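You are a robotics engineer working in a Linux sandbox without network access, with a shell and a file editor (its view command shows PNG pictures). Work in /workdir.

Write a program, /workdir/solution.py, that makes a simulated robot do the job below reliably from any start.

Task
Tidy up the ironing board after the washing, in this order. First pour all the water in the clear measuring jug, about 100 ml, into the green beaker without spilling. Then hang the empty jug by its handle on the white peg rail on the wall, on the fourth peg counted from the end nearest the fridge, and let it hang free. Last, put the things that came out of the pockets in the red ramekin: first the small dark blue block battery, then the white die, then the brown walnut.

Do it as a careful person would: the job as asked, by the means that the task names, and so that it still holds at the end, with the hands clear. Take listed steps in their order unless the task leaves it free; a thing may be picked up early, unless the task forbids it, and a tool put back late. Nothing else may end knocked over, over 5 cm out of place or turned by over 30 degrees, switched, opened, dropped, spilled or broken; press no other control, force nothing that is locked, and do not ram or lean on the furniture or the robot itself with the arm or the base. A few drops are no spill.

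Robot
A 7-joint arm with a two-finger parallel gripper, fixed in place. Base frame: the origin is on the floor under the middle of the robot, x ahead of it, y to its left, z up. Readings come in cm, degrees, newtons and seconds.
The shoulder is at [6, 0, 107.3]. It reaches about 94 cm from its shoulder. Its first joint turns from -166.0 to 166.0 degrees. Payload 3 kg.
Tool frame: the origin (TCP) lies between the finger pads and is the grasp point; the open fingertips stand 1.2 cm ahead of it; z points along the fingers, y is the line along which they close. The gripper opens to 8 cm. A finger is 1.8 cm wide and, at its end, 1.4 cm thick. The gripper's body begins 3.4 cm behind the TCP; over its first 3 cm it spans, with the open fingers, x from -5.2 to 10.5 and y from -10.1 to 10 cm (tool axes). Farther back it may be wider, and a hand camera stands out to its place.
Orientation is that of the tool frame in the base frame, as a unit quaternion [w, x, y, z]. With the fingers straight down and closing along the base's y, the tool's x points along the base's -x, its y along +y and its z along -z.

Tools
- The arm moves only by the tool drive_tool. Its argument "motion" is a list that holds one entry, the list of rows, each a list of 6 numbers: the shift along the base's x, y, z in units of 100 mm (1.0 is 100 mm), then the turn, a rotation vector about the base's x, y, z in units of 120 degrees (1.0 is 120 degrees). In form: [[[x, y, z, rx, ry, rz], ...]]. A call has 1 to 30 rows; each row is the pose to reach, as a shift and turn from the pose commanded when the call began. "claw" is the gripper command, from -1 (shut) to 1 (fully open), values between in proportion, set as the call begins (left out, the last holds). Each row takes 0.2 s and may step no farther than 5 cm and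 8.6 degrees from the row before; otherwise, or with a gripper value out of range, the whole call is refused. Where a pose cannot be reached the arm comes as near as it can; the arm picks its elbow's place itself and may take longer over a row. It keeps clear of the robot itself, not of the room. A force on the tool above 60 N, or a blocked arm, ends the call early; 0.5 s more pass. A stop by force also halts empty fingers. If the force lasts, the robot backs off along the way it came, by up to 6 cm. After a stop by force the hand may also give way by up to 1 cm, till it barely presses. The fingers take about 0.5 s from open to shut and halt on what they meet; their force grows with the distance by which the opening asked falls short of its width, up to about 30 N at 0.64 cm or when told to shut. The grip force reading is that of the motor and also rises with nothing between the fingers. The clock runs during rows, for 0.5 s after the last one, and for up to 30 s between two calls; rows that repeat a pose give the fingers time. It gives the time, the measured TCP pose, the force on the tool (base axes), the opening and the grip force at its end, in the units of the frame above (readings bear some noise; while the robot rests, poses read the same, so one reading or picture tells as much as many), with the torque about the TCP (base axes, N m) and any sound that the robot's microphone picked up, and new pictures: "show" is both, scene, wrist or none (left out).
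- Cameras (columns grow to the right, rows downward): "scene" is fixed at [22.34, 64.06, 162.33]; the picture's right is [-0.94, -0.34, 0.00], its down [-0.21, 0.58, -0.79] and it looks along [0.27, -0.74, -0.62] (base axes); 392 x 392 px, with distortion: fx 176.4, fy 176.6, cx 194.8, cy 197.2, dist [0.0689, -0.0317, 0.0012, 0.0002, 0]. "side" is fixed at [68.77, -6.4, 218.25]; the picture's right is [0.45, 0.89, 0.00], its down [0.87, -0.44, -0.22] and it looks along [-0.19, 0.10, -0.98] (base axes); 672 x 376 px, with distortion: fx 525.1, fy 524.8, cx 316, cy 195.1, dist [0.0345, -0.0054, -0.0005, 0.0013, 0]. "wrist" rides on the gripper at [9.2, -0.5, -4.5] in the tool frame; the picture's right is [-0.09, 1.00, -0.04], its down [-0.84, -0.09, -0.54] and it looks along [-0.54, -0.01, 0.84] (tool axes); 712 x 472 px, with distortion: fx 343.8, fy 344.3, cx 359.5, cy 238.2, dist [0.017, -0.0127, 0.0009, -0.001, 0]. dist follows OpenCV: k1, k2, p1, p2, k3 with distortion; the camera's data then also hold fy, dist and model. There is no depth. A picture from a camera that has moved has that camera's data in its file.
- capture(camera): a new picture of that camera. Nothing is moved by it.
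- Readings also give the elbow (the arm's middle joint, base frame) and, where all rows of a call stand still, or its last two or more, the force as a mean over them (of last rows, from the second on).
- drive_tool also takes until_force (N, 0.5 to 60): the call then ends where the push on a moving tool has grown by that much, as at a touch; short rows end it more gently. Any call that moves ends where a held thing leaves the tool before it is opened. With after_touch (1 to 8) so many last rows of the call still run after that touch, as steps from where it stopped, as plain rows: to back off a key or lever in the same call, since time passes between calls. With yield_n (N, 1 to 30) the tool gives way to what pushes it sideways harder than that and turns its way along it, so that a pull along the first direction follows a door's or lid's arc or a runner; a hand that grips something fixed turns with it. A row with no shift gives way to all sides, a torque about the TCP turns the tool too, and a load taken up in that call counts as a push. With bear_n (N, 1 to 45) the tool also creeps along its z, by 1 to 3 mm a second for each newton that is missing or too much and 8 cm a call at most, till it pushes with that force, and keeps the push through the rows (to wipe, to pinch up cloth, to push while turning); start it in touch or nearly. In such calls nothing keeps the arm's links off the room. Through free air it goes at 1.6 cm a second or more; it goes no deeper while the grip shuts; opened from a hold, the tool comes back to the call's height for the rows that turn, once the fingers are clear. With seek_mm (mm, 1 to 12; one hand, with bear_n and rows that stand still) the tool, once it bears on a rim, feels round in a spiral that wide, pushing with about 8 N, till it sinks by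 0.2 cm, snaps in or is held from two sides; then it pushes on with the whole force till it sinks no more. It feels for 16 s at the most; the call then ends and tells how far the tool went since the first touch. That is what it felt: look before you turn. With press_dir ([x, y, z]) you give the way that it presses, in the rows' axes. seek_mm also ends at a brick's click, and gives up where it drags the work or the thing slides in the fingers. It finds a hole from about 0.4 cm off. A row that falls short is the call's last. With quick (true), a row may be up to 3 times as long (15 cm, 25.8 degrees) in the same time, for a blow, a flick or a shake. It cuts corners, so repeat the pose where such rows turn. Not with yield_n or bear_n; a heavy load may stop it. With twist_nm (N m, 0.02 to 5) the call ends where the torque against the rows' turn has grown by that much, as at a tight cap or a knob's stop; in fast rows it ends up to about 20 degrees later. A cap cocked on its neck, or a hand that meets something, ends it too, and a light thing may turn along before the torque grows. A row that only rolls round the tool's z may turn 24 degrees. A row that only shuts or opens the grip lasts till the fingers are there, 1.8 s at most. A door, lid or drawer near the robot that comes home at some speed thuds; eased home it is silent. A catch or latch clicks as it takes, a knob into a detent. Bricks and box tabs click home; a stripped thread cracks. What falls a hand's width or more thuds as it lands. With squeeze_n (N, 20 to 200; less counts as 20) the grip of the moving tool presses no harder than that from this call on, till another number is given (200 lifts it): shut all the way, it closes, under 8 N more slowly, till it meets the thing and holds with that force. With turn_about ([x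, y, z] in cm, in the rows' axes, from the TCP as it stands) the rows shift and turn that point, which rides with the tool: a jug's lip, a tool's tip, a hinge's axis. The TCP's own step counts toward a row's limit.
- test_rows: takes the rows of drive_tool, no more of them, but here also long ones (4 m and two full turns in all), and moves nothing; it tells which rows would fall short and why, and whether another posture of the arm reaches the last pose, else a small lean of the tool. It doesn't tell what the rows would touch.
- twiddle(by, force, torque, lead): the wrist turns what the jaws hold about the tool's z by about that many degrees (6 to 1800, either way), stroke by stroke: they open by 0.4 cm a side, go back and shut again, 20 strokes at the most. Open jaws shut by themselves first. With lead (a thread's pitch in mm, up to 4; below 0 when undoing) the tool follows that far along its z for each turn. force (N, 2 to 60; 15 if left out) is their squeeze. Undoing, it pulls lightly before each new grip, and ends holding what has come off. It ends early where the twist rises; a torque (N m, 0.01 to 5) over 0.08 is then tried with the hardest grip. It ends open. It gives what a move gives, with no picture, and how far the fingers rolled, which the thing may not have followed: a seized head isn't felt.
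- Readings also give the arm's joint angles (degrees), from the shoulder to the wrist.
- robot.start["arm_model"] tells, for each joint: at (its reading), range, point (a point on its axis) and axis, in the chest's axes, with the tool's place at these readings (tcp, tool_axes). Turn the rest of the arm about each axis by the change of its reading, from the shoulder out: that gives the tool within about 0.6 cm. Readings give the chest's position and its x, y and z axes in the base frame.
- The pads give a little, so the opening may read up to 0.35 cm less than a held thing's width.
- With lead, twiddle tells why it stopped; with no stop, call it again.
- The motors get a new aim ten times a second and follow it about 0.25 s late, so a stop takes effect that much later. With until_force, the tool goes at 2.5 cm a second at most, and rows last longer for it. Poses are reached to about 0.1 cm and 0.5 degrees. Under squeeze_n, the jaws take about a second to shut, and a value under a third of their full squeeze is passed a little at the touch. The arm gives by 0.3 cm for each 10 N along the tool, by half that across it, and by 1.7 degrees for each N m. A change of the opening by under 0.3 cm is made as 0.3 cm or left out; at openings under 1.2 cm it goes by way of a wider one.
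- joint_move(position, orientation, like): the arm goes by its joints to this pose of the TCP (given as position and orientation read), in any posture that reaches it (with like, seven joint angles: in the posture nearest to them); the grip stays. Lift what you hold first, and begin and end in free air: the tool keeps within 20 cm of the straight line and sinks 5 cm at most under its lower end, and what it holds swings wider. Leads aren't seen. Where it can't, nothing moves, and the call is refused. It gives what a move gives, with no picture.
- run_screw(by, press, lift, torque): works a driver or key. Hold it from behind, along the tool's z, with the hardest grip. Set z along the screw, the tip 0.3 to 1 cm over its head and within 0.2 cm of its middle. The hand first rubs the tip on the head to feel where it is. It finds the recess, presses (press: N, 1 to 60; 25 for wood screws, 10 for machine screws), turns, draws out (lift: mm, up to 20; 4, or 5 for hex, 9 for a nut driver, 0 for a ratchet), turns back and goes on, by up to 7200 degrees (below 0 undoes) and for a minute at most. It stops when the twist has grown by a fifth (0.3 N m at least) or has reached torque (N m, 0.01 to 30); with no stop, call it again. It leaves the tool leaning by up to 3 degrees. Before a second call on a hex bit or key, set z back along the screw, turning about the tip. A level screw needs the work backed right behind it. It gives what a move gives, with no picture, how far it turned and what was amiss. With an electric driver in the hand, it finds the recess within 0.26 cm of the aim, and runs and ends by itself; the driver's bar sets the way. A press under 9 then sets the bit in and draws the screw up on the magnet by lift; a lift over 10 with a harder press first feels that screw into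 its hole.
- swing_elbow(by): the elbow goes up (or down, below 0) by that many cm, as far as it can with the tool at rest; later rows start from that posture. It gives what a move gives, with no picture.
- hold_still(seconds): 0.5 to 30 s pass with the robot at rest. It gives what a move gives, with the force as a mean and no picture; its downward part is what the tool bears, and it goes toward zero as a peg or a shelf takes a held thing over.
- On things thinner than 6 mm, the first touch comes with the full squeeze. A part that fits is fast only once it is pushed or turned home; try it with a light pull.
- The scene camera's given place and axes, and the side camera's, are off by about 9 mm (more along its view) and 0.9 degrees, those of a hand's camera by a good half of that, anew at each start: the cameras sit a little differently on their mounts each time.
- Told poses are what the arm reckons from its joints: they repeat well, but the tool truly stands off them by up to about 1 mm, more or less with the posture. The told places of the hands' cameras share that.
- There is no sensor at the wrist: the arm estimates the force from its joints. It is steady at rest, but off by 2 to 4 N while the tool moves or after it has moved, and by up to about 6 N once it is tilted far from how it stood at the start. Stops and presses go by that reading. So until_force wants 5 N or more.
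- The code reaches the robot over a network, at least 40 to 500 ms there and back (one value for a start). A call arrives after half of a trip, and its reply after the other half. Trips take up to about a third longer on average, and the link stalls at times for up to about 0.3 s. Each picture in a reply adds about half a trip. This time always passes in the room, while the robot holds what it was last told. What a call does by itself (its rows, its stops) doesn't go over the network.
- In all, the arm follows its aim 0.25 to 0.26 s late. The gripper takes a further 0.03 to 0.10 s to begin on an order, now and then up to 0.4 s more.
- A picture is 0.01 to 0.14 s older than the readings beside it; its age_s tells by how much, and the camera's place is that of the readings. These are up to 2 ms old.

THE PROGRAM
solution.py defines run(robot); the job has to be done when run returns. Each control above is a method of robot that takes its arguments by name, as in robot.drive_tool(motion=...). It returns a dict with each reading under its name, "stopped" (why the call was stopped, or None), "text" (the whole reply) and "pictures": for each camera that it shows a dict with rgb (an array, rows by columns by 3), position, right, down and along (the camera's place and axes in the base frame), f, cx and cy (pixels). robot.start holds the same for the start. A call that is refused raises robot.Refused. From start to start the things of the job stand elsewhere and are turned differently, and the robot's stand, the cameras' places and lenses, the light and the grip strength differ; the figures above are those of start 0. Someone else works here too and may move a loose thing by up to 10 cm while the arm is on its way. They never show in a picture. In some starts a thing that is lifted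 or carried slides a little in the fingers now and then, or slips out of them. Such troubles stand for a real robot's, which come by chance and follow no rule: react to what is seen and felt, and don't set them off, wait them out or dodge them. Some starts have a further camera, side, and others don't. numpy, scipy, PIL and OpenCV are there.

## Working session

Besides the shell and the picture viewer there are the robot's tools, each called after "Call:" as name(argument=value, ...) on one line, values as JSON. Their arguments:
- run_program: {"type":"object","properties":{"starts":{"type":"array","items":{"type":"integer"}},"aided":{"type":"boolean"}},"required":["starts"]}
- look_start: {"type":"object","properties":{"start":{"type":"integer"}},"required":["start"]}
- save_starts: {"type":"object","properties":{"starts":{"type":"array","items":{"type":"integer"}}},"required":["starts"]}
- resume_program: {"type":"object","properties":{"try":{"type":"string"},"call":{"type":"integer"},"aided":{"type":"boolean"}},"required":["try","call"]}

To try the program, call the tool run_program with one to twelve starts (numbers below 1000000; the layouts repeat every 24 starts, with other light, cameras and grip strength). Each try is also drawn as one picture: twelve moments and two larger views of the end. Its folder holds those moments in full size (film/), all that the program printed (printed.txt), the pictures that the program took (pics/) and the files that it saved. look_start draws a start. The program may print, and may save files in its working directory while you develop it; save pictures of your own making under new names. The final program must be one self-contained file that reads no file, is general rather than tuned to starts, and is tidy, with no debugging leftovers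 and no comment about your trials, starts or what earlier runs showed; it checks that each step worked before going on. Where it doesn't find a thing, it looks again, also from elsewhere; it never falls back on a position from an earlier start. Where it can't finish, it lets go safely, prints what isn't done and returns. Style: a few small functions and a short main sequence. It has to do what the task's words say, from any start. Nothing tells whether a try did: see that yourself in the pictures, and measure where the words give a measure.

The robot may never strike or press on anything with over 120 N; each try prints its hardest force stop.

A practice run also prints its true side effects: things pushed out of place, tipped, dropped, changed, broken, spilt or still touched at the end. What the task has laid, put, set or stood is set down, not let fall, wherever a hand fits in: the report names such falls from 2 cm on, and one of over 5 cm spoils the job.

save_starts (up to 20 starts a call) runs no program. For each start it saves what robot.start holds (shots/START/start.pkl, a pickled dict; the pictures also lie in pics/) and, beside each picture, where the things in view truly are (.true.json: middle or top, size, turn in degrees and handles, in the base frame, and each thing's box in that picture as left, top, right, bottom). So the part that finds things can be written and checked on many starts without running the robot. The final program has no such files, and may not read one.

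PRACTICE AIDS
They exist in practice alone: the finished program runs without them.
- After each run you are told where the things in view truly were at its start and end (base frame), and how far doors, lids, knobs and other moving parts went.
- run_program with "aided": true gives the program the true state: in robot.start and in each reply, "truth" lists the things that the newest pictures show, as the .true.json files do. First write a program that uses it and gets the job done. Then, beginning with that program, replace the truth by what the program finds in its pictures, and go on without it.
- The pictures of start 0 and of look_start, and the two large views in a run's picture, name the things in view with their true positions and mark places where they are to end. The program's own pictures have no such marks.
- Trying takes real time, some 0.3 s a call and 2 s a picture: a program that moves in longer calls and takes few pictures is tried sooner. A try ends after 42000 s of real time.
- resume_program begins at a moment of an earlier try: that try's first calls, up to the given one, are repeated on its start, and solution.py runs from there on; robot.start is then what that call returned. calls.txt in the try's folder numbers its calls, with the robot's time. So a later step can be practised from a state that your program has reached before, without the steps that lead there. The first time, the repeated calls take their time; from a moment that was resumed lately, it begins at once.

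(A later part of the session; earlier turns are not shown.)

```bash
cd /workdir; wc -l dev/*.py; ls runs | tail -30; free -m; nproc
```

```text
    33 dev/base0.py
    33 dev/collect.py
   120 dev/p1_geometry.py
   190 dev/p2_arm.py
   236 dev/p3_vision.py
   146 dev/p4_things.py
   147 dev/p5_room.py
   210 dev/p6_hands.py
   209 dev/p7_job.py
    66 dev/phys1.py
    13 dev/probe.py
  1258 dev/sol.py
    68 dev/wrap.py
    13 dev/x1.py
  2742 total
010_start1
010_start10
010_start11
010_start12
010_start2
010_start3
010_start4
010_start5
010_start6
010_start7
010_start8
010_start9
011_start2
011_start5
011_start8
011_start9
012_start5
013_start5
014_start0
014_start1
014_start10
014_start11
014_start12
014_start13
014_start14
014_start3
014_start4
014_start6
014_start7
014_start9
               total        used        free      shared  buff/cache   available
Mem:            3983         372        3389          13         443        3611
Swap:              0           0           0
2
```

```bash
cd /workdir; cat dev/p1_geometry.py dev/p2_arm.py
```

```text
"""Pour the jug into the beaker, hang it on the fourth peg, and put the pocket things in the ramekin.

Lengths are in cm and angles in degrees; poses are 4 x 4 matrices in the base frame. Things are found
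with the wrist camera, by fitting their outlines to pictures from several sides. Each motion is picked
from many candidates that are first traced with a model of the arm and of its surroundings.
"""
import copy
import itertools

import cv2
import numpy as np
from scipy.optimize import least_squares
from scipy.spatial.transform import Rotation

X, Y, Z = np.eye(3)


class Trouble(Exception):
    """A step did not work."""


class NoWay(Trouble):
    """All the motions that would do something are blocked."""


# ---------------------------------------------------------------- geometry

def shift(x=0.0, y=0.0, z=0.0):
    """Pose of a shift; like the other helpers here it also takes arrays and then gives many poses."""
    offset = np.stack(np.broadcast_arrays(x, y, z), -1)
    pose = np.tile(np.eye(4), offset.shape[:-1] + (1, 1))
    pose[..., :3, 3] = offset
    return pose


def at(point):
    return shift(*np.moveaxis(np.asarray(point, float), -1, 0))


def turn(axis, degrees=1.0):
    vector = np.radians(np.asarray(degrees, float))[..., None] * axis
    pose = np.tile(np.eye(4), vector.shape[:-1] + (1, 1))
    pose[..., :3, :3] = Rotation.from_rotvec(vector.reshape(-1, 3)).as_matrix().reshape(vector.shape + (3,))
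    return pose


def place(pose):
    return pose[..., :3, 3]


def attitude(pose):
    return at(-place(pose)) @ pose


def bearing(vector):
    return np.degrees(np.arctan2(vector[..., 1], vector[..., 0]))


def length(vector):
    return np.linalg.norm(vector, axis=-1)


def unit(vector):
    return vector / (length(vector)[..., None] + 1e-9)


def apply(pose, points):
    """Points (..., n, 3) carried by poses (..., 4, 4)."""
    return points @ np.swapaxes(pose[..., :3, :3], -1, -2) + pose[..., None, :3, 3]


def difference(start, end):
    """Shift and rotation vector that lead from one pose to another."""
    spin = end[..., :3, :3] @ np.swapaxes(start[..., :3, :3], -1, -2)
    vector = Rotation.from_matrix(spin.reshape(-1, 3, 3)).as_rotvec(degrees=True)
    return place(end) - place(start), vector.reshape(spin.shape[:-1])


def between(start, end, step, step_degrees):
    """Poses on the straight way to `end`, that one included."""
    offset, spin = difference(start, end)
    count = int(max(length(offset).max() / step, length(spin).max() / step_degrees)) + 1
    return [at(place(start) + part * offset) @ turn(spin, part) @ attitude(start)
            for part in np.arange(1, count + 1) / count]


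def combinations(*choices):
    """All combinations of the choices, as one flat array for each."""
    return [axis.ravel() for axis in np.meshgrid(*choices, indexing="ij")]


def span(reach, step):
    return np.arange(-reach, reach + step / 2, step)


def disc(radius, step):
    points = np.stack(combinations(span(radius, step), span(radius, step), 0), -1)
    return points[length(points) <= radius]


inverse = np.linalg.inv
FINGERS_DOWN = turn(Y, 180)


class Solid:
    """A box about a pose, widened in its x-y plane by a radius; with no width it is a cylinder."""

    def __init__(self, pose, half_size, radius=0.0):
        self.pose, self.into, self.half_size, self.radius = pose, inverse(pose), np.array(half_size, float), radius

    def carried(self, pose):
        return Solid(pose @ self.pose, self.half_size, self.radius)

    def distance(self, points):
        beyond = np.abs(apply(self.into, points)) - self.half_size
        side = np.hypot(np.maximum(beyond[..., 0], 0), np.maximum(beyond[..., 1], 0)) - self.radius
        end = beyond[..., 2]
        return np.hypot(np.maximum(side, 0), np.maximum(end, 0)) + np.minimum(np.maximum(side, end), 0)


# ---------------------------------------------------------------- the arm

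# Balls (x, y, z, radius) that cover the gripper's body and the flange, in the tool frame.
HAND_BALLS = np.array([(0, y, z, 2.2) for y in np.linspace(-8.3, 8.3, 7) for z in (-5.3, -8.8)] + [
    (-3.6, 0, -6.3, 2.5), (6, 0, -8.5, 1.2), (1.3, -7.3, -13, 2.3), (-1.3, -7.3, -13, 2.3),
    (0, 7.5, -11.5, 1.5), (0, 0, -13.5, 4.9), (0, 0, -19, 5.2), (0, 0, -26, 5.5)])
# The arm's foot, the mast and the mast's head: middle from the shoulder, half size, radius.
STAND = [((0, 0, -20), (0, 0, 28), 11), ((-22, 18, 5), (0, 0, 40), 5), ((-21, 20, 47.5), (0, 0, 5), 10.5)]
EASY_RANGE = np.array([(-155, 155), (-90, 90), (-150, 150), (26, 160), (-155, 155), (10, 145), (-203, 113)])
HOME = np.array([0, -22, 0, 85, 0, 117, 0.0])


def fingers(openings):
    """Balls that cover the fingers, for each of the openings."""
    return np.array([[(0, side * (opening / 2 + y), z, 1.0) for side in (-1, 1) for y, z in ((0.6, 0.1), (1.7, -2.2))]
                     for opening in np.atleast_1d(openings)])


class ArmModel:
    """Kinematics and clearance of the arm, for many postures (n, 7) at once."""

    def __init__(self, start, camera_mount):
        model, chest = start["arm_model"], np.array(start["chest position"])
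        self.zero, self.axes = np.array(model["at"]), unit(np.array(model["axis"]))
        self.points = np.array(model["point"]) + chest
        self.tool = at(model["tcp"] + chest)
        self.tool[:3, :3] = Rotation.from_matrix(np.transpose(model["tool_axes"])).as_matrix()
        self.shoulder = self.points[0]
        self.hand = np.vstack([HAND_BALLS, [*place(camera_mount @ shift(z=-1.6)), 2.5]])
        self.stand = [Solid(at(self.shoulder + middle), *size) for middle, *size in STAND]

    def forward(self, joints):
        """Tool poses, and a point on each joint's axis with that axis."""
        pose, points, axes = shift(np.zeros(len(joints))), [], []
        turns = at(self.points) @ turn(self.axes, joints - self.zero) @ at(-self.points)
        for i in range(7):
            points.append(pose[:, :3, :3] @ self.points[i] + place(pose))
            axes.append(pose[:, :3, :3] @ self.axes[i])
            pose = pose @ turns[:, i]
        return pose @ self.tool, np.stack(points, 1), np.stack(axes, 1)

    def solve(self, joints, goal, rounds):
        """Postures near `joints` that reach the goals, and whether they do."""
        for _ in range(rounds):
            pose, points, axes = self.forward(joints)
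            offset, spin = difference(pose, goal)
            error = np.hstack([offset / 30, np.radians(spin)])
            effect = np.concatenate([np.cross(axes, place(pose)[:, None] - points) / 30, axes], 2)
            normal = np.swapaxes(effect, 1, 2) @ effect + 1e-3 * np.eye(6)
            step = np.degrees(effect @ np.linalg.solve(normal, error[..., None]))[..., 0]
            joints = joints + step / np.maximum(1, np.abs(step).max(1, keepdims=True) / 20)
            joints[:, 3] = np.maximum(joints[:, 3], 18)
        return joints, length(error) < 0.02

    def postures(self, goals):
        """Postures with different elbow places for the goals, and the goal that each belongs to."""
        index, swing = combinations(np.arange(len(goals)), (-45, 0, 45))
        seeds = np.tile([0, 20, 0, 85, 0, 75, -45.0], (len(index), 1))
        seeds[:, 0] = bearing(place(goals[index] @ shift(z=-20)) - self.shoulder) + swing
        seeds[:, 2] = -swing
        joints, reached = self.solve(seeds, goals[index], 20)
        joints[:, 6] = (joints[:, 6] + 225) % 360 - 225
        return index[reached], joints[reached]

    def margins(self, joints, solids, tip):
        """How far the arm's parts are from solids and its joints from their ends, in units of a fair margin.

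        `tip` are the balls that cover the fingers and what they hold.
        """
        pose, points, axes = self.forward(joints)
        elbow, wrist, bulge = points[:, 3], points[:, 5], 7 * axes[:, 5]
        links = np.stack([wrist, wrist + bulge, wrist + bulge - 12 * axes[:, 4], wrist - 24 * axes[:, 4], elbow], 1)
        centres = np.concatenate([links, apply(pose, self.hand[:, :3]), apply(pose, tip[..., :3])], 1)
        radii = np.r_[7, 7, 6, 8, 11, self.hand[:, 3], tip[0, :, 3]]
        gaps = np.min([solid.distance(centres) for solid in self.stand + solids], 0) - radii
        slack = np.minimum(joints - EASY_RANGE[:, 0], EASY_RANGE[:, 1] - joints)
        return np.hstack([gaps / (0.8 + radii / 5), slack / 12])

    def strain(self, joints, solids, tip, leeway=0.0):
        """The cost of postures for their narrow margins; infinite where there is none."""
        nearness = np.exp(-np.maximum(self.margins(joints, solids, tip) + leeway, 0))
        cost = 3 * length(nearness[:, :-7]) + nearness[:, -7:].sum(1) + (joints[:, 2] / 150) ** 2
        return np.where(nearness.max(1) < 1, cost, np.inf)

    def trace(self, costs, joints, path, solids, tip):
        """Costs with those of driving along paths (a list of pose arrays) added, and the postures at the end."""
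        costs, joints, worst = costs.copy(), joints.copy(), np.zeros(len(joints))
        for start, end in zip([self.forward(joints)[0], *path], path):
            for goal in between(start, end, 4, 12):
                live = np.isfinite(costs + worst)
                if live.any():
                    moved, reached = self.solve(joints[live], goal[live], 3)
                    step = np.abs(moved - joints[live]).max(1)
                    worst[live] = np.maximum(worst[live], self.strain(moved, solids, tip[live]))
                    costs[live] += np.where(reached & (step < 35), step / 400, np.inf)
                    joints[live] = moved
        return costs + worst, joints

    def route(self, start, goal, solids, tip):
        """Postures that lead clear from one to another: directly, or by way of two drawn-in ones."""
        ends, random = np.array([start, goal]), np.random.default_rng(0)
        leeway = np.maximum(0.2 - self.margins(start[None], solids, tip), 0)
        strains = self.strain(np.linspace(start, goal, 30), solids, tip, leeway)
        if strains.max() < strains[[0, -1]].max() + 1:
            return ends
        homes = np.array([np.r_[q[0] + q[2] * np.cos(np.radians(q[1])), HOME[1:6], q[6]] for q in ends])
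        stops = ends + random.random((200, 2, 1)) * (homes - ends + random.normal(0, 20, (200, 2, 7)))
        ways = np.array([(start, *pair, goal) for pair in stops])
        postures = np.linspace(ways[:, :-1], ways[:, 1:], 16, axis=2).reshape(-1, 7)
        costs = self.strain(postures, solids, tip, leeway).reshape(len(ways), -1).mean(1)
        costs += length(np.diff(ways, axis=1)).sum(1) / 400
        return ways[np.argmin(costs)] if np.isfinite(costs).any() else None


def cheapest(costs, what):
    if not np.isfinite(costs).any():
        raise NoWay(f"there is no clear way to {what}")
    return int(np.argmin(costs))


class Arm:
    """The robot's controls, in terms of poses."""

    def __init__(self, robot):
        self.robot, self.reading = robot, robot.start
        self.mount = inverse(self.pose) @ camera_pose(robot.start["pictures"]["wrist"])
        self.model = ArmModel(robot.start, self.mount)

    @property
    def pose(self):
        spin = Rotation.from_quat(np.roll(self.reading["orientation"], -1)).as_rotvec(degrees=True)
        return at(self.reading["position"]) @ turn(spin)

    @property
    def joints(self):
        return np.array(self.reading["joint angles"], float)

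    @property
    def opening(self):
        return self.reading["grip_width"]

    def reached(self, pose):
        offset, spin = difference(self.pose, pose)
        return not self.reading["stopped"] and length(offset) < 0.7 and length(spin) < 2.5

    def drive(self, *path, step=3.0, step_degrees=6.0, **options):
        """Drive straight from pose to pose; tell whether the last one was reached unhindered."""
        poses = [pose for start, end in zip([self.pose, *path], path)
                 for pose in between(start, end, step, step_degrees)] + [path[-1]]
        for first in range(0, len(poses), 30):
            offset, spin = difference(self.pose, np.array(poses[first:first + 30]))
            self.reading = self.robot.drive_tool(motion=[np.hstack([offset / 10, spin / 120]).tolist()], **options)
            if not self.reached(poses[first:first + 30][-1]):
                return False
        return True

    def go(self, *path, **options):
        if not self.drive(*path, **options):
            raise Trouble(f"the arm did not get through ({self.reading['stopped'] or 'it fell short'})")

    def grip(self, opening, **options):
        self.reading = self.robot.drive_tool(motion=[[[0.0] * 6] * 4], claw=opening / 4 - 1, **options)

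    def rest(self, seconds):
        self.reading = self.robot.hold_still(seconds=seconds)

    def travel(self, postures, costs, solids, what):
        """Go by the joints to the cheapest posture to which the way is clear; tell which one that is."""
        for choice in np.argsort(costs)[:min(8, np.isfinite(costs).sum())]:
            way = self.model.route(self.joints, postures[choice], solids, fingers(self.opening))
            if way is not None and all(map(self.set_joints, way[1:])):
                return choice
        raise NoWay(f"there is no clear way to {what}")

    def set_joints(self, goal):
        """Go to a posture in short moves; where the robot refuses one, the tool is driven along its way."""
        count = int(np.ceil((np.abs(goal - self.joints) / ([40] * 6 + [100])).max()))
        for joints in np.linspace(self.joints, goal, count + 1)[1:]:
            poses = self.model.forward(np.linspace(self.joints, joints, 4)[1:])[0]
            quaternion = np.roll(Rotation.from_matrix(poses[-1, :3, :3]).as_quat(), 1)
            try:
                self.reading = self.robot.joint_move(position=place(poses[-1]).tolist(),
                                                     orientation=quaternion.tolist(), like=joints.tolist())
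            except self.robot.Refused:
                self.drive(*poses)
            if not self.reached(poses[-1]):
                return False
        return True
```

```bash
cd /workdir; cat dev/p3_vision.py dev/p4_things.py
```

```text
# ---------------------------------------------------------------- pictures

def camera_pose(picture):
    pose = at(picture["position"])
    axes = np.transpose([picture["right"], picture["down"], picture["along"]])
    pose[:3, :3] = Rotation.from_matrix(axes).as_matrix()
    return pose


def sample(image, pixels):
    """The image's values at pixels (n, ..., 2); NaN outside of it."""
    flat = np.ascontiguousarray(pixels.reshape(len(pixels), -1, 2), np.float32)
    values = cv2.remap(image, flat, None, cv2.INTER_LINEAR, borderValue=(np.nan,) * 4)
    return values.reshape(pixels.shape[:-1] + image.shape[2:])


class View:
    """An undistorted wrist picture; `log` holds the logarithm of its colours, NaN behind the fingers."""

    def __init__(self, picture, tool, opening, calibration):
        self.told_pose, self.tool, self.calibration = camera_pose(picture), tool, calibration
        self.lens = np.array([[picture["f"], 0, picture["cx"]],
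                              [0, picture.get("fy", picture["f"]), picture["cy"]], [0, 0, 1]])
        rgb = np.asarray(picture["rgb"], np.float32)
        maps = cv2.initUndistortRectifyMap(self.lens, np.array(picture.get("dist", [0] * 5), float), None,
                                           self.lens, rgb.shape[1::-1], cv2.CV_32FC1)
        self.rgb = cv2.remap(rgb, *maps, cv2.INTER_CUBIC, borderMode=cv2.BORDER_REPLICATE).clip(0, 255)
        self.free = cv2.remap(np.ones(rgb.shape[:2], np.uint8), *maps, cv2.INTER_NEAREST)
        for side in (-1, 1):
            finger = np.array([(x, side * (opening / 2 + y), z) for x in (-1.4, 1.4)
                               for y, z in ((-0.5, 1.7), (2, 1.7), (-0.5, -1), (3.3, -2), (0, -3.4), (3.3, -3.4))])
            cv2.fillConvexPoly(self.free, cv2.convexHull(self.project(tool, finger).astype(np.int32)), 0)
        self.log = np.where(self.free[..., None], np.log(self.rgb + 12), np.float32(np.nan))
        self.features, self.tints, self.blurs = None, None, {}

    def balance(self, board):
        """Set `tints`: red and blue against green, with the board's grey cloth for white."""
        tints = self.blurred(1.5)[..., ::2] - self.blurred(1.5)[..., 1:2]
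        pixels = self.project(board, CLOTH)
        cloth, terms = sample(tints, pixels[None])[0], np.c_[pixels, np.ones(len(pixels))]
        plain, slopes = np.isfinite(cloth[:, 0]), np.zeros((3, 2))
        for _ in range(4 if plain.sum() > 20 else 0):
            slopes = np.linalg.lstsq(terms[plain], cloth[plain], rcond=None)[0]
            misses = length(cloth - terms @ slopes)
            plain = misses <= np.nanpercentile(misses, 70)
        rows, columns = np.indices(self.free.shape)[..., None]
        self.tints = (tints - columns * slopes[0] - rows * slopes[1] - slopes[2]).astype(np.float32)

    def blurred(self, blur):
        if blur not in self.blurs:
            self.blurs[blur] = cv2.GaussianBlur(self.log, (2 * int(1.5 * blur + 0.5) + 1,) * 2, 0.7 * blur)
        return self.blurs[blur]

    @property
    def pose(self):
        return self.told_pose @ self.calibration.correction

    def from_hand(self):
        """The same view in the tool's frame, in which a held thing stands still."""
        view = copy.copy(self)
        view.told_pose = inverse(self.tool) @ self.told_pose
        return view

    def without(self, things):
        """The same view with no tints where it shows these things, given with their poses."""
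        view = copy.copy(self)
        view.tints = self.tints.copy()
        for thing, pose in things.items():
            pixels = thing.pixels(self, pose[None])[0].reshape(-1, 2).astype(np.int32)
            if (length(pixels) < 3000).any():
                cv2.fillConvexPoly(view.tints, cv2.convexHull(pixels[length(pixels) < 3000]), (np.nan, np.nan))
        return view

    def project(self, poses, points):
        """The pixels of points that are carried by poses; far off for those behind the camera."""
        matrix = (self.lens @ (inverse(self.pose) @ poses)[..., :3, :]).astype(np.float32)
        seen = apply(matrix, np.asarray(points, np.float32))
        return np.where(seen[..., 2:] > 0, seen[..., :2] / np.maximum(seen[..., 2:], 0.5), -1e4)


class Calibration:
    """The error of the wrist camera's told mounting, found from features seen in several views."""

    def __init__(self):
        self.correction, self.views, self.matches = np.eye(4), [], []

    def add(self, view):
        sift = cv2.SIFT_create(1500, contrastThreshold=0.015)
        spots, marks = sift.detectAndCompute(view.rgb.mean(2).astype(np.uint8), view.free)
        if len(spots) < 2:
            return
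        rays = np.array([(spot.pt[0] - 0.25, spot.pt[1] - 0.25, 1) for spot in spots]) @ inverse(view.lens).T
        view.features = unit(rays), marks, np.array([spot.size for spot in spots])
        for other in self.views:
            if length(place(view.pose) - place(other.pose)) > 6:
                self.match(view, other)
        self.views.append(view)
        if len(self.views) > 5:
            self.update()

    def match(self, first, second):
        """Keep the pairs of rays that nearly meet, away from the robot's own moving body."""
        (rays_a, marks_a, sizes_a), (rays_b, marks_b, sizes_b) = first.features, second.features
        i, j = np.array([(best.queryIdx, best.trainIdx) for best, other in cv2.BFMatcher().knnMatch(marks_a, marks_b, 2)
                         if best.distance < 0.75 * other.distance], int).reshape(-1, 2).T
        a, b = rays_a[i] @ first.pose[:3, :3].T, rays_b[j] @ second.pose[:3, :3].T
        base, normal = place(second.pose) - place(first.pose), np.cross(a, b) + 1e-9
        depth = (np.cross(base, b) * normal).sum(1) / length(normal) ** 2
        points = place(first.pose) + depth[:, None] * a
        good = (depth > 18) & (np.abs(normal @ base) / length(normal) < 1.5 + 0.025 * depth) & (length(points[:, :2]) > 24)
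        if good.any():
            weights = 1 / (1 + (sizes_a[i] + sizes_b[j]) / 12)
            self.matches.append((first.told_pose, second.told_pose, rays_a[i][good], rays_b[j][good], weights[good]))

    def misses(self, error):
        """How far, in about pixels, matched rays miss each other under a mounting error."""
        correction, misses = at(error[:3]) @ turn(error[3:]), [0.5 * error]
        for first, second, rays_a, rays_b, weights in self.matches:
            first, second = first @ correction, second @ correction
            a, b, base = rays_a @ first[:3, :3].T, rays_b @ second[:3, :3].T, place(second) - place(first)
            across = np.cross(base, a)
            misses.append(320 * weights * (across * b).sum(1) / np.hypot(length(across), length(np.cross(base, b))))
        return np.concatenate(misses)

    def update(self):
        error = np.zeros(6)
        for tolerance in (3, 1, 0.4):
            error = least_squares(self.misses, error, loss="cauchy", f_scale=tolerance).x
        self.correction = at(error[:3]) @ turn(error[3:])


# ---------------------------------------------------------------- fitting outlines
# An outline is an array (strokes, 6, 6): short strokes of six points. Each point is the middle of an
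# ellipsoid with three signed half axes, and is seen at that one's silhouette; a sharp edge has none.

def strokes(corners, size, half_axes=0.0):
    """A line through corners, cut into strokes of about this size."""
    corners = np.hstack(np.broadcast_arrays(corners, half_axes)).astype(float)
    along = np.r_[0, np.cumsum(length(np.diff(corners[:, :3], axis=0)))]
    count = 6 * max(1, round(along[-1] / size))
    spots = (np.arange(count) + 0.5) / count * along[-1]
    return np.stack([np.interp(spots, along, column) for column in corners.T], -1).reshape(-1, 6, 6)


def flanks(corners, size, half_axes):
    """Both silhouettes of something round, given by points on its axis."""
    return np.vstack([strokes(corners, size, np.multiply(half_axes, side)) for side in (-1, 1)])


def ring(radius, height, count=49):
    angles = np.linspace(0, 2 * np.pi, count)
    return np.stack([radius * np.cos(angles), radius * np.sin(angles), np.full(count, height)], -1)


class Shape:
    """What a thing looks like.

    `contrast` is the step in brightness that counts half as an edge, `lines` how much thin lines count
    beside steps, and `body` a solid that hides the strokes behind it.
    """

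    def __init__(self, parts, contrast, lines=0.0, body=None):
        self.outline = np.vstack(parts).astype(np.float32)
        self.contrast, self.lines, self.body = contrast, lines, body

    def pixels(self, view, poses):
        """Where the strokes lie in a view, and their normals there."""
        points, half_axes = self.outline[..., :3], np.abs(self.outline[..., 3:]) + 1e-3
        if self.outline[..., 3].any():
            sight = (place(inverse(poses) @ view.pose)[:, None] - points[:, 3]) / half_axes[:, 3]
            along = unit((points[:, -1] - points[:, 0]) / half_axes[:, 3])
            across = np.cross(along, sight)
            sine = 1 / np.maximum(length(across), 1)[..., None]
            outward = sine * (sine * np.cross(across, along) + np.sign(self.outline[:, 0, 3:4]) * across * np.sqrt(1 - sine ** 2))
            points = points + half_axes * outward[:, :, None].astype(np.float32)
        pixels = view.project(poses, points.reshape(*points.shape[:-3], -1, 3)).reshape(len(poses), -1, 6, 2)
        return pixels, unit((pixels[:, :, -1:] - pixels[:, :, :1])[..., ::-1] * np.float32([1, -1]))

    def edges(self, view, poses, blur):
        """The strength, from 0 to 1, of the edge under each stroke; NaN where it is out of sight."""
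        image, (pixels, normal) = view.blurred(blur), self.pixels(view, poses)
        left, right = (sample(image, pixels + side * 1.2 * blur * normal).mean(2) for side in (-1, 1))
        energy = ((left - right) ** 2).mean(-1)
        if self.lines:
            energy += self.lines * ((left + right - 2 * sample(image, pixels).mean(2)) ** 2).mean(-1)
        if self.body:
            middles = self.outline[..., :3].mean(1)
            sight = place(inverse(poses) @ view.pose)[:, None] - middles
            hidden = self.body.distance(middles + 0.3 * sight / length(sight)[..., None]) < -0.005
            energy[hidden & ~self.outline[:, 0, 3].astype(bool)] = np.nan
        return np.sqrt(energy) / (np.sqrt(energy) + self.contrast)

    def score(self, views, poses, blur=1.0):
        """How well the outline at each pose lies on the views' edges; `blur` (pixels) is the catching range."""
        batches = np.array_split(poses, len(poses) // 1000 + 1)
        return np.concatenate([seen_mean(np.hstack([self.edges(view, batch, blur) for view in views]))
                               for batch in batches])

    def refine(self, views, pose, spread, blur, pivot):
        """Climb to the best pose nearby; it shifts, turns and grows about the pivot."""
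        def changed(changes):
            poses = at(changes[:, :3]) @ turn(changes[:, 3:6])
            poses[:, :3, :3] *= 1 + changes[:, 6, None, None]
            return pivot @ poses @ inverse(pivot) @ pose

        random, middle = np.random.default_rng(0), np.zeros(7)
        for _ in range(6):
            changes = np.vstack([middle, middle + spread * random.standard_normal((100, 7))])
            top = changes[np.argsort(-self.score(views, changed(changes), blur))[:10]]
            middle, spread = top[:5].mean(0), 0.75 * top.std(0) + 0.25 * spread
        return changed(middle[None])[0]

    def fit(self, views, guesses, spread, blurs, peaks=3, pivot=None):
        """The best pose, refined from coarse to fine out of the best distinct guesses, and its score.

        `spread` is how far to look: along x, y, z, about x, y, z, and in size (as a fraction).
        """
        guesses, poses = np.reshape(guesses, (-1, 4, 4)), []
        scores, marks = self.score(views, guesses, blurs[0]), apply(guesses, self.outline[::4, 0, :3])
        while len(poses) < peaks and np.isfinite(scores).any():
            best = np.argmax(scores)
            poses.append(guesses[best])
            scores[length(marks - marks[best]).max(1) <= 3 * max(spread[:3])] = -np.inf
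        for blur in blurs[1:]:
            poses = [self.refine(views, pose, np.multiply(spread, blur / blurs[1]), blur,
                                 at(place(pose)) if pivot is None else pivot) for pose in poses]
        scores = self.score(views, np.array(poses), blurs[-1])
        best = poses[np.argmax(scores)]
        return best @ np.diag([1 / length(best[:3, 0])] * 3 + [1]), scores.max()


def seen_mean(values):
    """The mean of each row, in which what is out of sight (NaN) counts a little against it."""
    return np.nansum(values, 1) / (0.8 * np.isfinite(values).sum(1) + 0.2 * values.shape[1])


# ---------------------------------------------------------------- what there is
# The frames of board and rail have y toward the wall, so x points to the right as one faces it: to the
# fridge's end of the room. The board's origin is on its top, a peg's in its knob, a thing's in its foot.

BOARD_SIDE = [(-37, 0, 0), (-37, 17.5, 0), (-35.5, 18.9, 0), (33.5, 18.9, 0), (41, 17.3, 0), (72, 4.5, 0),
              (73.5, 2, 0), (73.5, 0, 0)]
BOARD = Shape([strokes(np.multiply(BOARD_SIDE, (1, side, 1)), 9) for side in (-1, 1)], 0.15)


def inset(points):
    """How far points in the board's frame lie within its edge."""
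    x, y = points[..., 0], np.abs(points[..., 1])
    return np.min([x + 37, 73.5 - x, 18.9 - y, 31.6 - 0.38 * x - 0.92 * y], 0)


CLOTH = np.stack(combinations(np.arange(-36, 73.0), span(18, 1), 0), -1)
CLOTH = CLOTH[inset(CLOTH) > 0]


def fit_board(views, shoulder):
    """The ironing board's pose and how well it fits."""
    heading, along, away = combinations(np.arange(-75, 36, 3), np.arange(-39, 61, 3), np.arange(25, 80, 2))
    poses = at(shoulder - 19.5 * Z) @ turn(Z, heading) @ shift(along, away)
    return BOARD.fit(views, poses, (2, 1.5, 1.5, 0, 0, 1.5, 0.015), (6, 3, 1.5), 8)


def level(views, board):
    """The board, raised or lowered to where the grain of its cloth agrees in all views."""
    boards = board @ shift(z=span(3, 0.04))
    grain = np.nan_to_num([sample((view.blurred(1) - view.blurred(3)).mean(2).clip(-0.05, 0.05),
                                  view.project(boards, CLOTH[inset(CLOTH) > 2])) for view in views])
    return boards[np.argmax((grain.sum(0) ** 2).mean(1) / (grain ** 2).sum(0).mean(1))]


PEG_PLACES = shift(12.52 * np.arange(2.5, -3, -1))
PEG_NUMBER = 4
PEG_SLOPE = -0.12
PEG = Shape([flanks([(0, y, PEG_SLOPE * y) for y in (1.8, 6)], 1.4, 0.6),
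             strokes(apply(turn(X, 90), ring(0.3, 0)), 0.2, 0.87)], 0.08)
PLATE = Shape([strokes([(x, 7.3, -5.8), (x, 7.3, 3.4)], 2) for x in (-37.3, 37.3)] +
              [strokes([(-37.3, 7.3, z), (37.3, 7.3, z)], 9) for z in (-5.8, 3.4)], 0.4)
RAIL = Shape([PLATE.outline] + [PEG.outline + np.r_[peg, 0, 0, 0] for peg in place(PEG_PLACES)], 0.1)


def fit_rail(views, board):
    """The pose of the rail on the wall behind the board, and how well it fits."""
    poses = board @ shift(*combinations(np.arange(-40, 70, 2), np.arange(12, 40, 2), np.arange(35, 76, 1.5)))
    pose, _ = PLATE.fit(views, poses, (1.5, 1.5, 1, 0, 0, 1, 0.015), (5, 3, 2), 4)
    return RAIL.fit(views, pose @ shift(*combinations(span(3, 0.5), span(2, 0.5), span(1, 0.5))),
                    (0.4, 0.4, 0.3, 0, 0, 0.7, 0.01), (2, 2, 1))


def rail_solids(rail):
    """The pegs, their plate, the wall, and the fire blanket that hangs on it."""
    pegs = [Solid(peg @ turn(X, 83) @ shift(z=z), (0, 0, reach), radius)
            for peg in rail @ PEG_PLACES for z, reach, radius in ((0, 1, 1.2), (-4, 3.5, 0.7))]
    return pegs + [Solid(rail @ shift(0, 8.4, -1.2), (37.5, 1.1, 4.7)), Solid(rail @ shift(y=29.3), (200, 20, 200)),
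                   Solid(rail @ shift(-45, 7, -37), (10, 2.8, 18))]


class Thing(Shape):
    """A loose thing, told by its outline and by the `tint` that its `skin` points show.

    `bulk` are the solids that it fills, `stances` the ways in which it may stand, and `least` is the
    lowest score at which it counts as seen.
    """

    def __init__(self, name, parts, bulk, skin, tint, stances, least, **looks):
        super().__init__(parts, **looks)
        self.name, self.bulk, self.skin, self.tint = name, bulk, np.vstack(skin), np.float32(tint)
        self.stances, self.least, self.middle = np.array(stances), least, bulk[0].pose

    def shown(self, view, pose):
        """The share of the skin that is in sight."""
        return np.isfinite(sample(view.tints, view.project(pose[None], self.skin))).mean()

    def colouring(self, views, poses):
        """The share of the skin that shows the thing's tint."""
        tints = np.hstack([sample(view.tints, view.project(poses, self.skin)) for view in views])
        depth = (tints @ self.tint / length(self.tint) ** 2).clip(0.75, 1.7)
        return seen_mean(np.exp(-(length(tints - depth[..., None] * self.tint) / (0.02 + length(self.tint) / 3)) ** 2))

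    def score(self, views, poses, blur=1.0):
        return super().score(views, poses, blur) * np.minimum(0.1 + 1.5 * self.colouring(views, poses), 1)

    def search(self, views, spots):
        """The best pose of the thing as it stands at one of the spots, and its score."""
        for count, yaws in ((300, [0]), (30, [0, 45, 90, 135])):
            spots = spots[np.argsort(-np.max([self.score(views, spots @ turn(Z, yaw), 2) for yaw in yaws], 0))[:count]]
        return self.fit(views, spots[:, None] @ self.stances, (0.4, 0.4, 0, 0, 0, 6, 0.02), (2, 2, 1))


class Jug(Thing):
    """The clear jug. Its tint is that of the water in it, which helps to find it but may be missing."""

    def score(self, views, poses, blur=1.0):
        return Shape.score(self, views, poses, blur) * np.minimum(1 + self.colouring(views, poses) / 2, 1.3)

    def holds_water(self, view, pose):
        """Whether, seen from above, its bottom is less red than its wall."""
        bottom, wall = (np.nanmedian(sample(view.tints, view.project(pose[None], points))[..., 0])
                        for points in (ring(3.8, 1), ring(5.5, 5)))
        return bottom - wall < 0.45 * self.tint[0]


def cup(name, tint, radii, height, wall):
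    """Something round and open at the top, with its radii from the foot to the rim."""
    heights = np.linspace(0.1, height - 0.1, len(radii))
    parts = [strokes(ring(radius, z), 1.5) for radius, z in
             ((radii[0], 0.1), (radii[-1], heights[-1]), (radii[-1] - wall, heights[-1]))]
    parts.append(flanks(heights[:, None] * Z, 1.5, np.array(radii)[:, None]))
    skin = [ring(np.interp(z, heights, radii) - wall / 2, z, 13) for z in (0.4 * height, 0.7 * height, height)]
    middle, half_size = shift(z=height / 2), (0, 0, height / 2)
    return Thing(name, parts, [Solid(middle, half_size, max(radii))], skin, tint, [shift()], 0.2,
                 contrast=0.2, body=Solid(middle @ shift(z=-0.2), half_size, radii[0]))


def block(name, tint, size, symmetry, least, contrast):
    half_size = np.divide(size, 2)
    corners = np.stack(combinations((-1, 1), (-1, 1), (0, 2)), -1) * half_size
    edges = [strokes(pair, 1.2) for pair in itertools.combinations(corners, 2) if (pair[0] != pair[1]).sum() == 1]
    body = Solid(shift(z=half_size[2]), half_size)
    faces = {half_size[up]: spin @ inverse(body.pose) for up, spin in enumerate((turn(Y, 90), turn(X, 90), shift()))}
    stances = [turn(Z, yaw) @ shift(z=z) @ face for yaw in range(0, symmetry, 15) for z, face in faces.items()]
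    return Thing(name, edges, [body], [0.6 * corners + 0.4 * half_size * Z], tint, stances, least,
                 contrast=contrast, body=body)


BEAKER = cup("beaker", (-0.37, -0.35), (2.9, 3.55), 9.5, 0.15)
RAMEKIN = cup("ramekin", (0.5, 0.0), (3.85, 4.3), 4.2, 0.35)
DOSING_BALL = cup("dosing ball", (-0.45, 0.25), (2.2, 3.1, 3.2, 2.7), 5.5, 0.2)
BATTERY = block("battery", (-0.39, 0.51), (4.5, 1.7, 2.6), 180, 0.28, 0.3)
DIE = block("die", (0.05, -0.12), (1.76, 1.76, 1.76), 90, 0.18, 0.4)
WALNUT = Thing("walnut", [strokes(ring(0.5, 1.5), 0.2, (1.25, 0.93, 0.93))],
               [Solid(shift(z=1.5), (0.3, 0, 1.5), 1.5)], [ring(1.0, 1.5, 9)], (0.38, -0.6),
               turn(Z, range(0, 180, 30)), 0.22, contrast=0.3)
JUG_RIM = ring(5.85 + 1.15 * np.exp(-(np.linspace(-180, 180, 49) / 24) ** 2), 14.45)
JUG_HANDLE = [(6.2, 0, 13.15), (8.3, 0, 13.15), (9.2, 0, 12.7), (9.5, 0, 11.7), (9.25, 0, 3)]
JUG_EDGES = Shape([strokes(JUG_RIM, 1.3), flanks([(0, 0, 0.5), (0, 0, 12)], 2, [[5.1], [5.8]]),
                   strokes(ring(5.0, 0.1), 2.5), flanks(JUG_HANDLE, 1.2, (0.72, 1.15, 0.7))], 0.06, 1.0)
JUG = Jug("jug", [JUG_EDGES.outline],
          [Solid(shift(z=7.25), (0, 0, 7.25), 6), Solid(shift(1.5, 0, 8.3), (7.5, 0, 5.7), 1.2)],
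          [ring(2, 1.3, 6), ring(4, 1.3, 13)], (-0.065, 0.0), turn(Z, range(0, 360, 6)), 0.42, contrast=0.06, lines=1.0)
THINGS = [RAMEKIN, BEAKER, DOSING_BALL, JUG, BATTERY, WALNUT, DIE]
```

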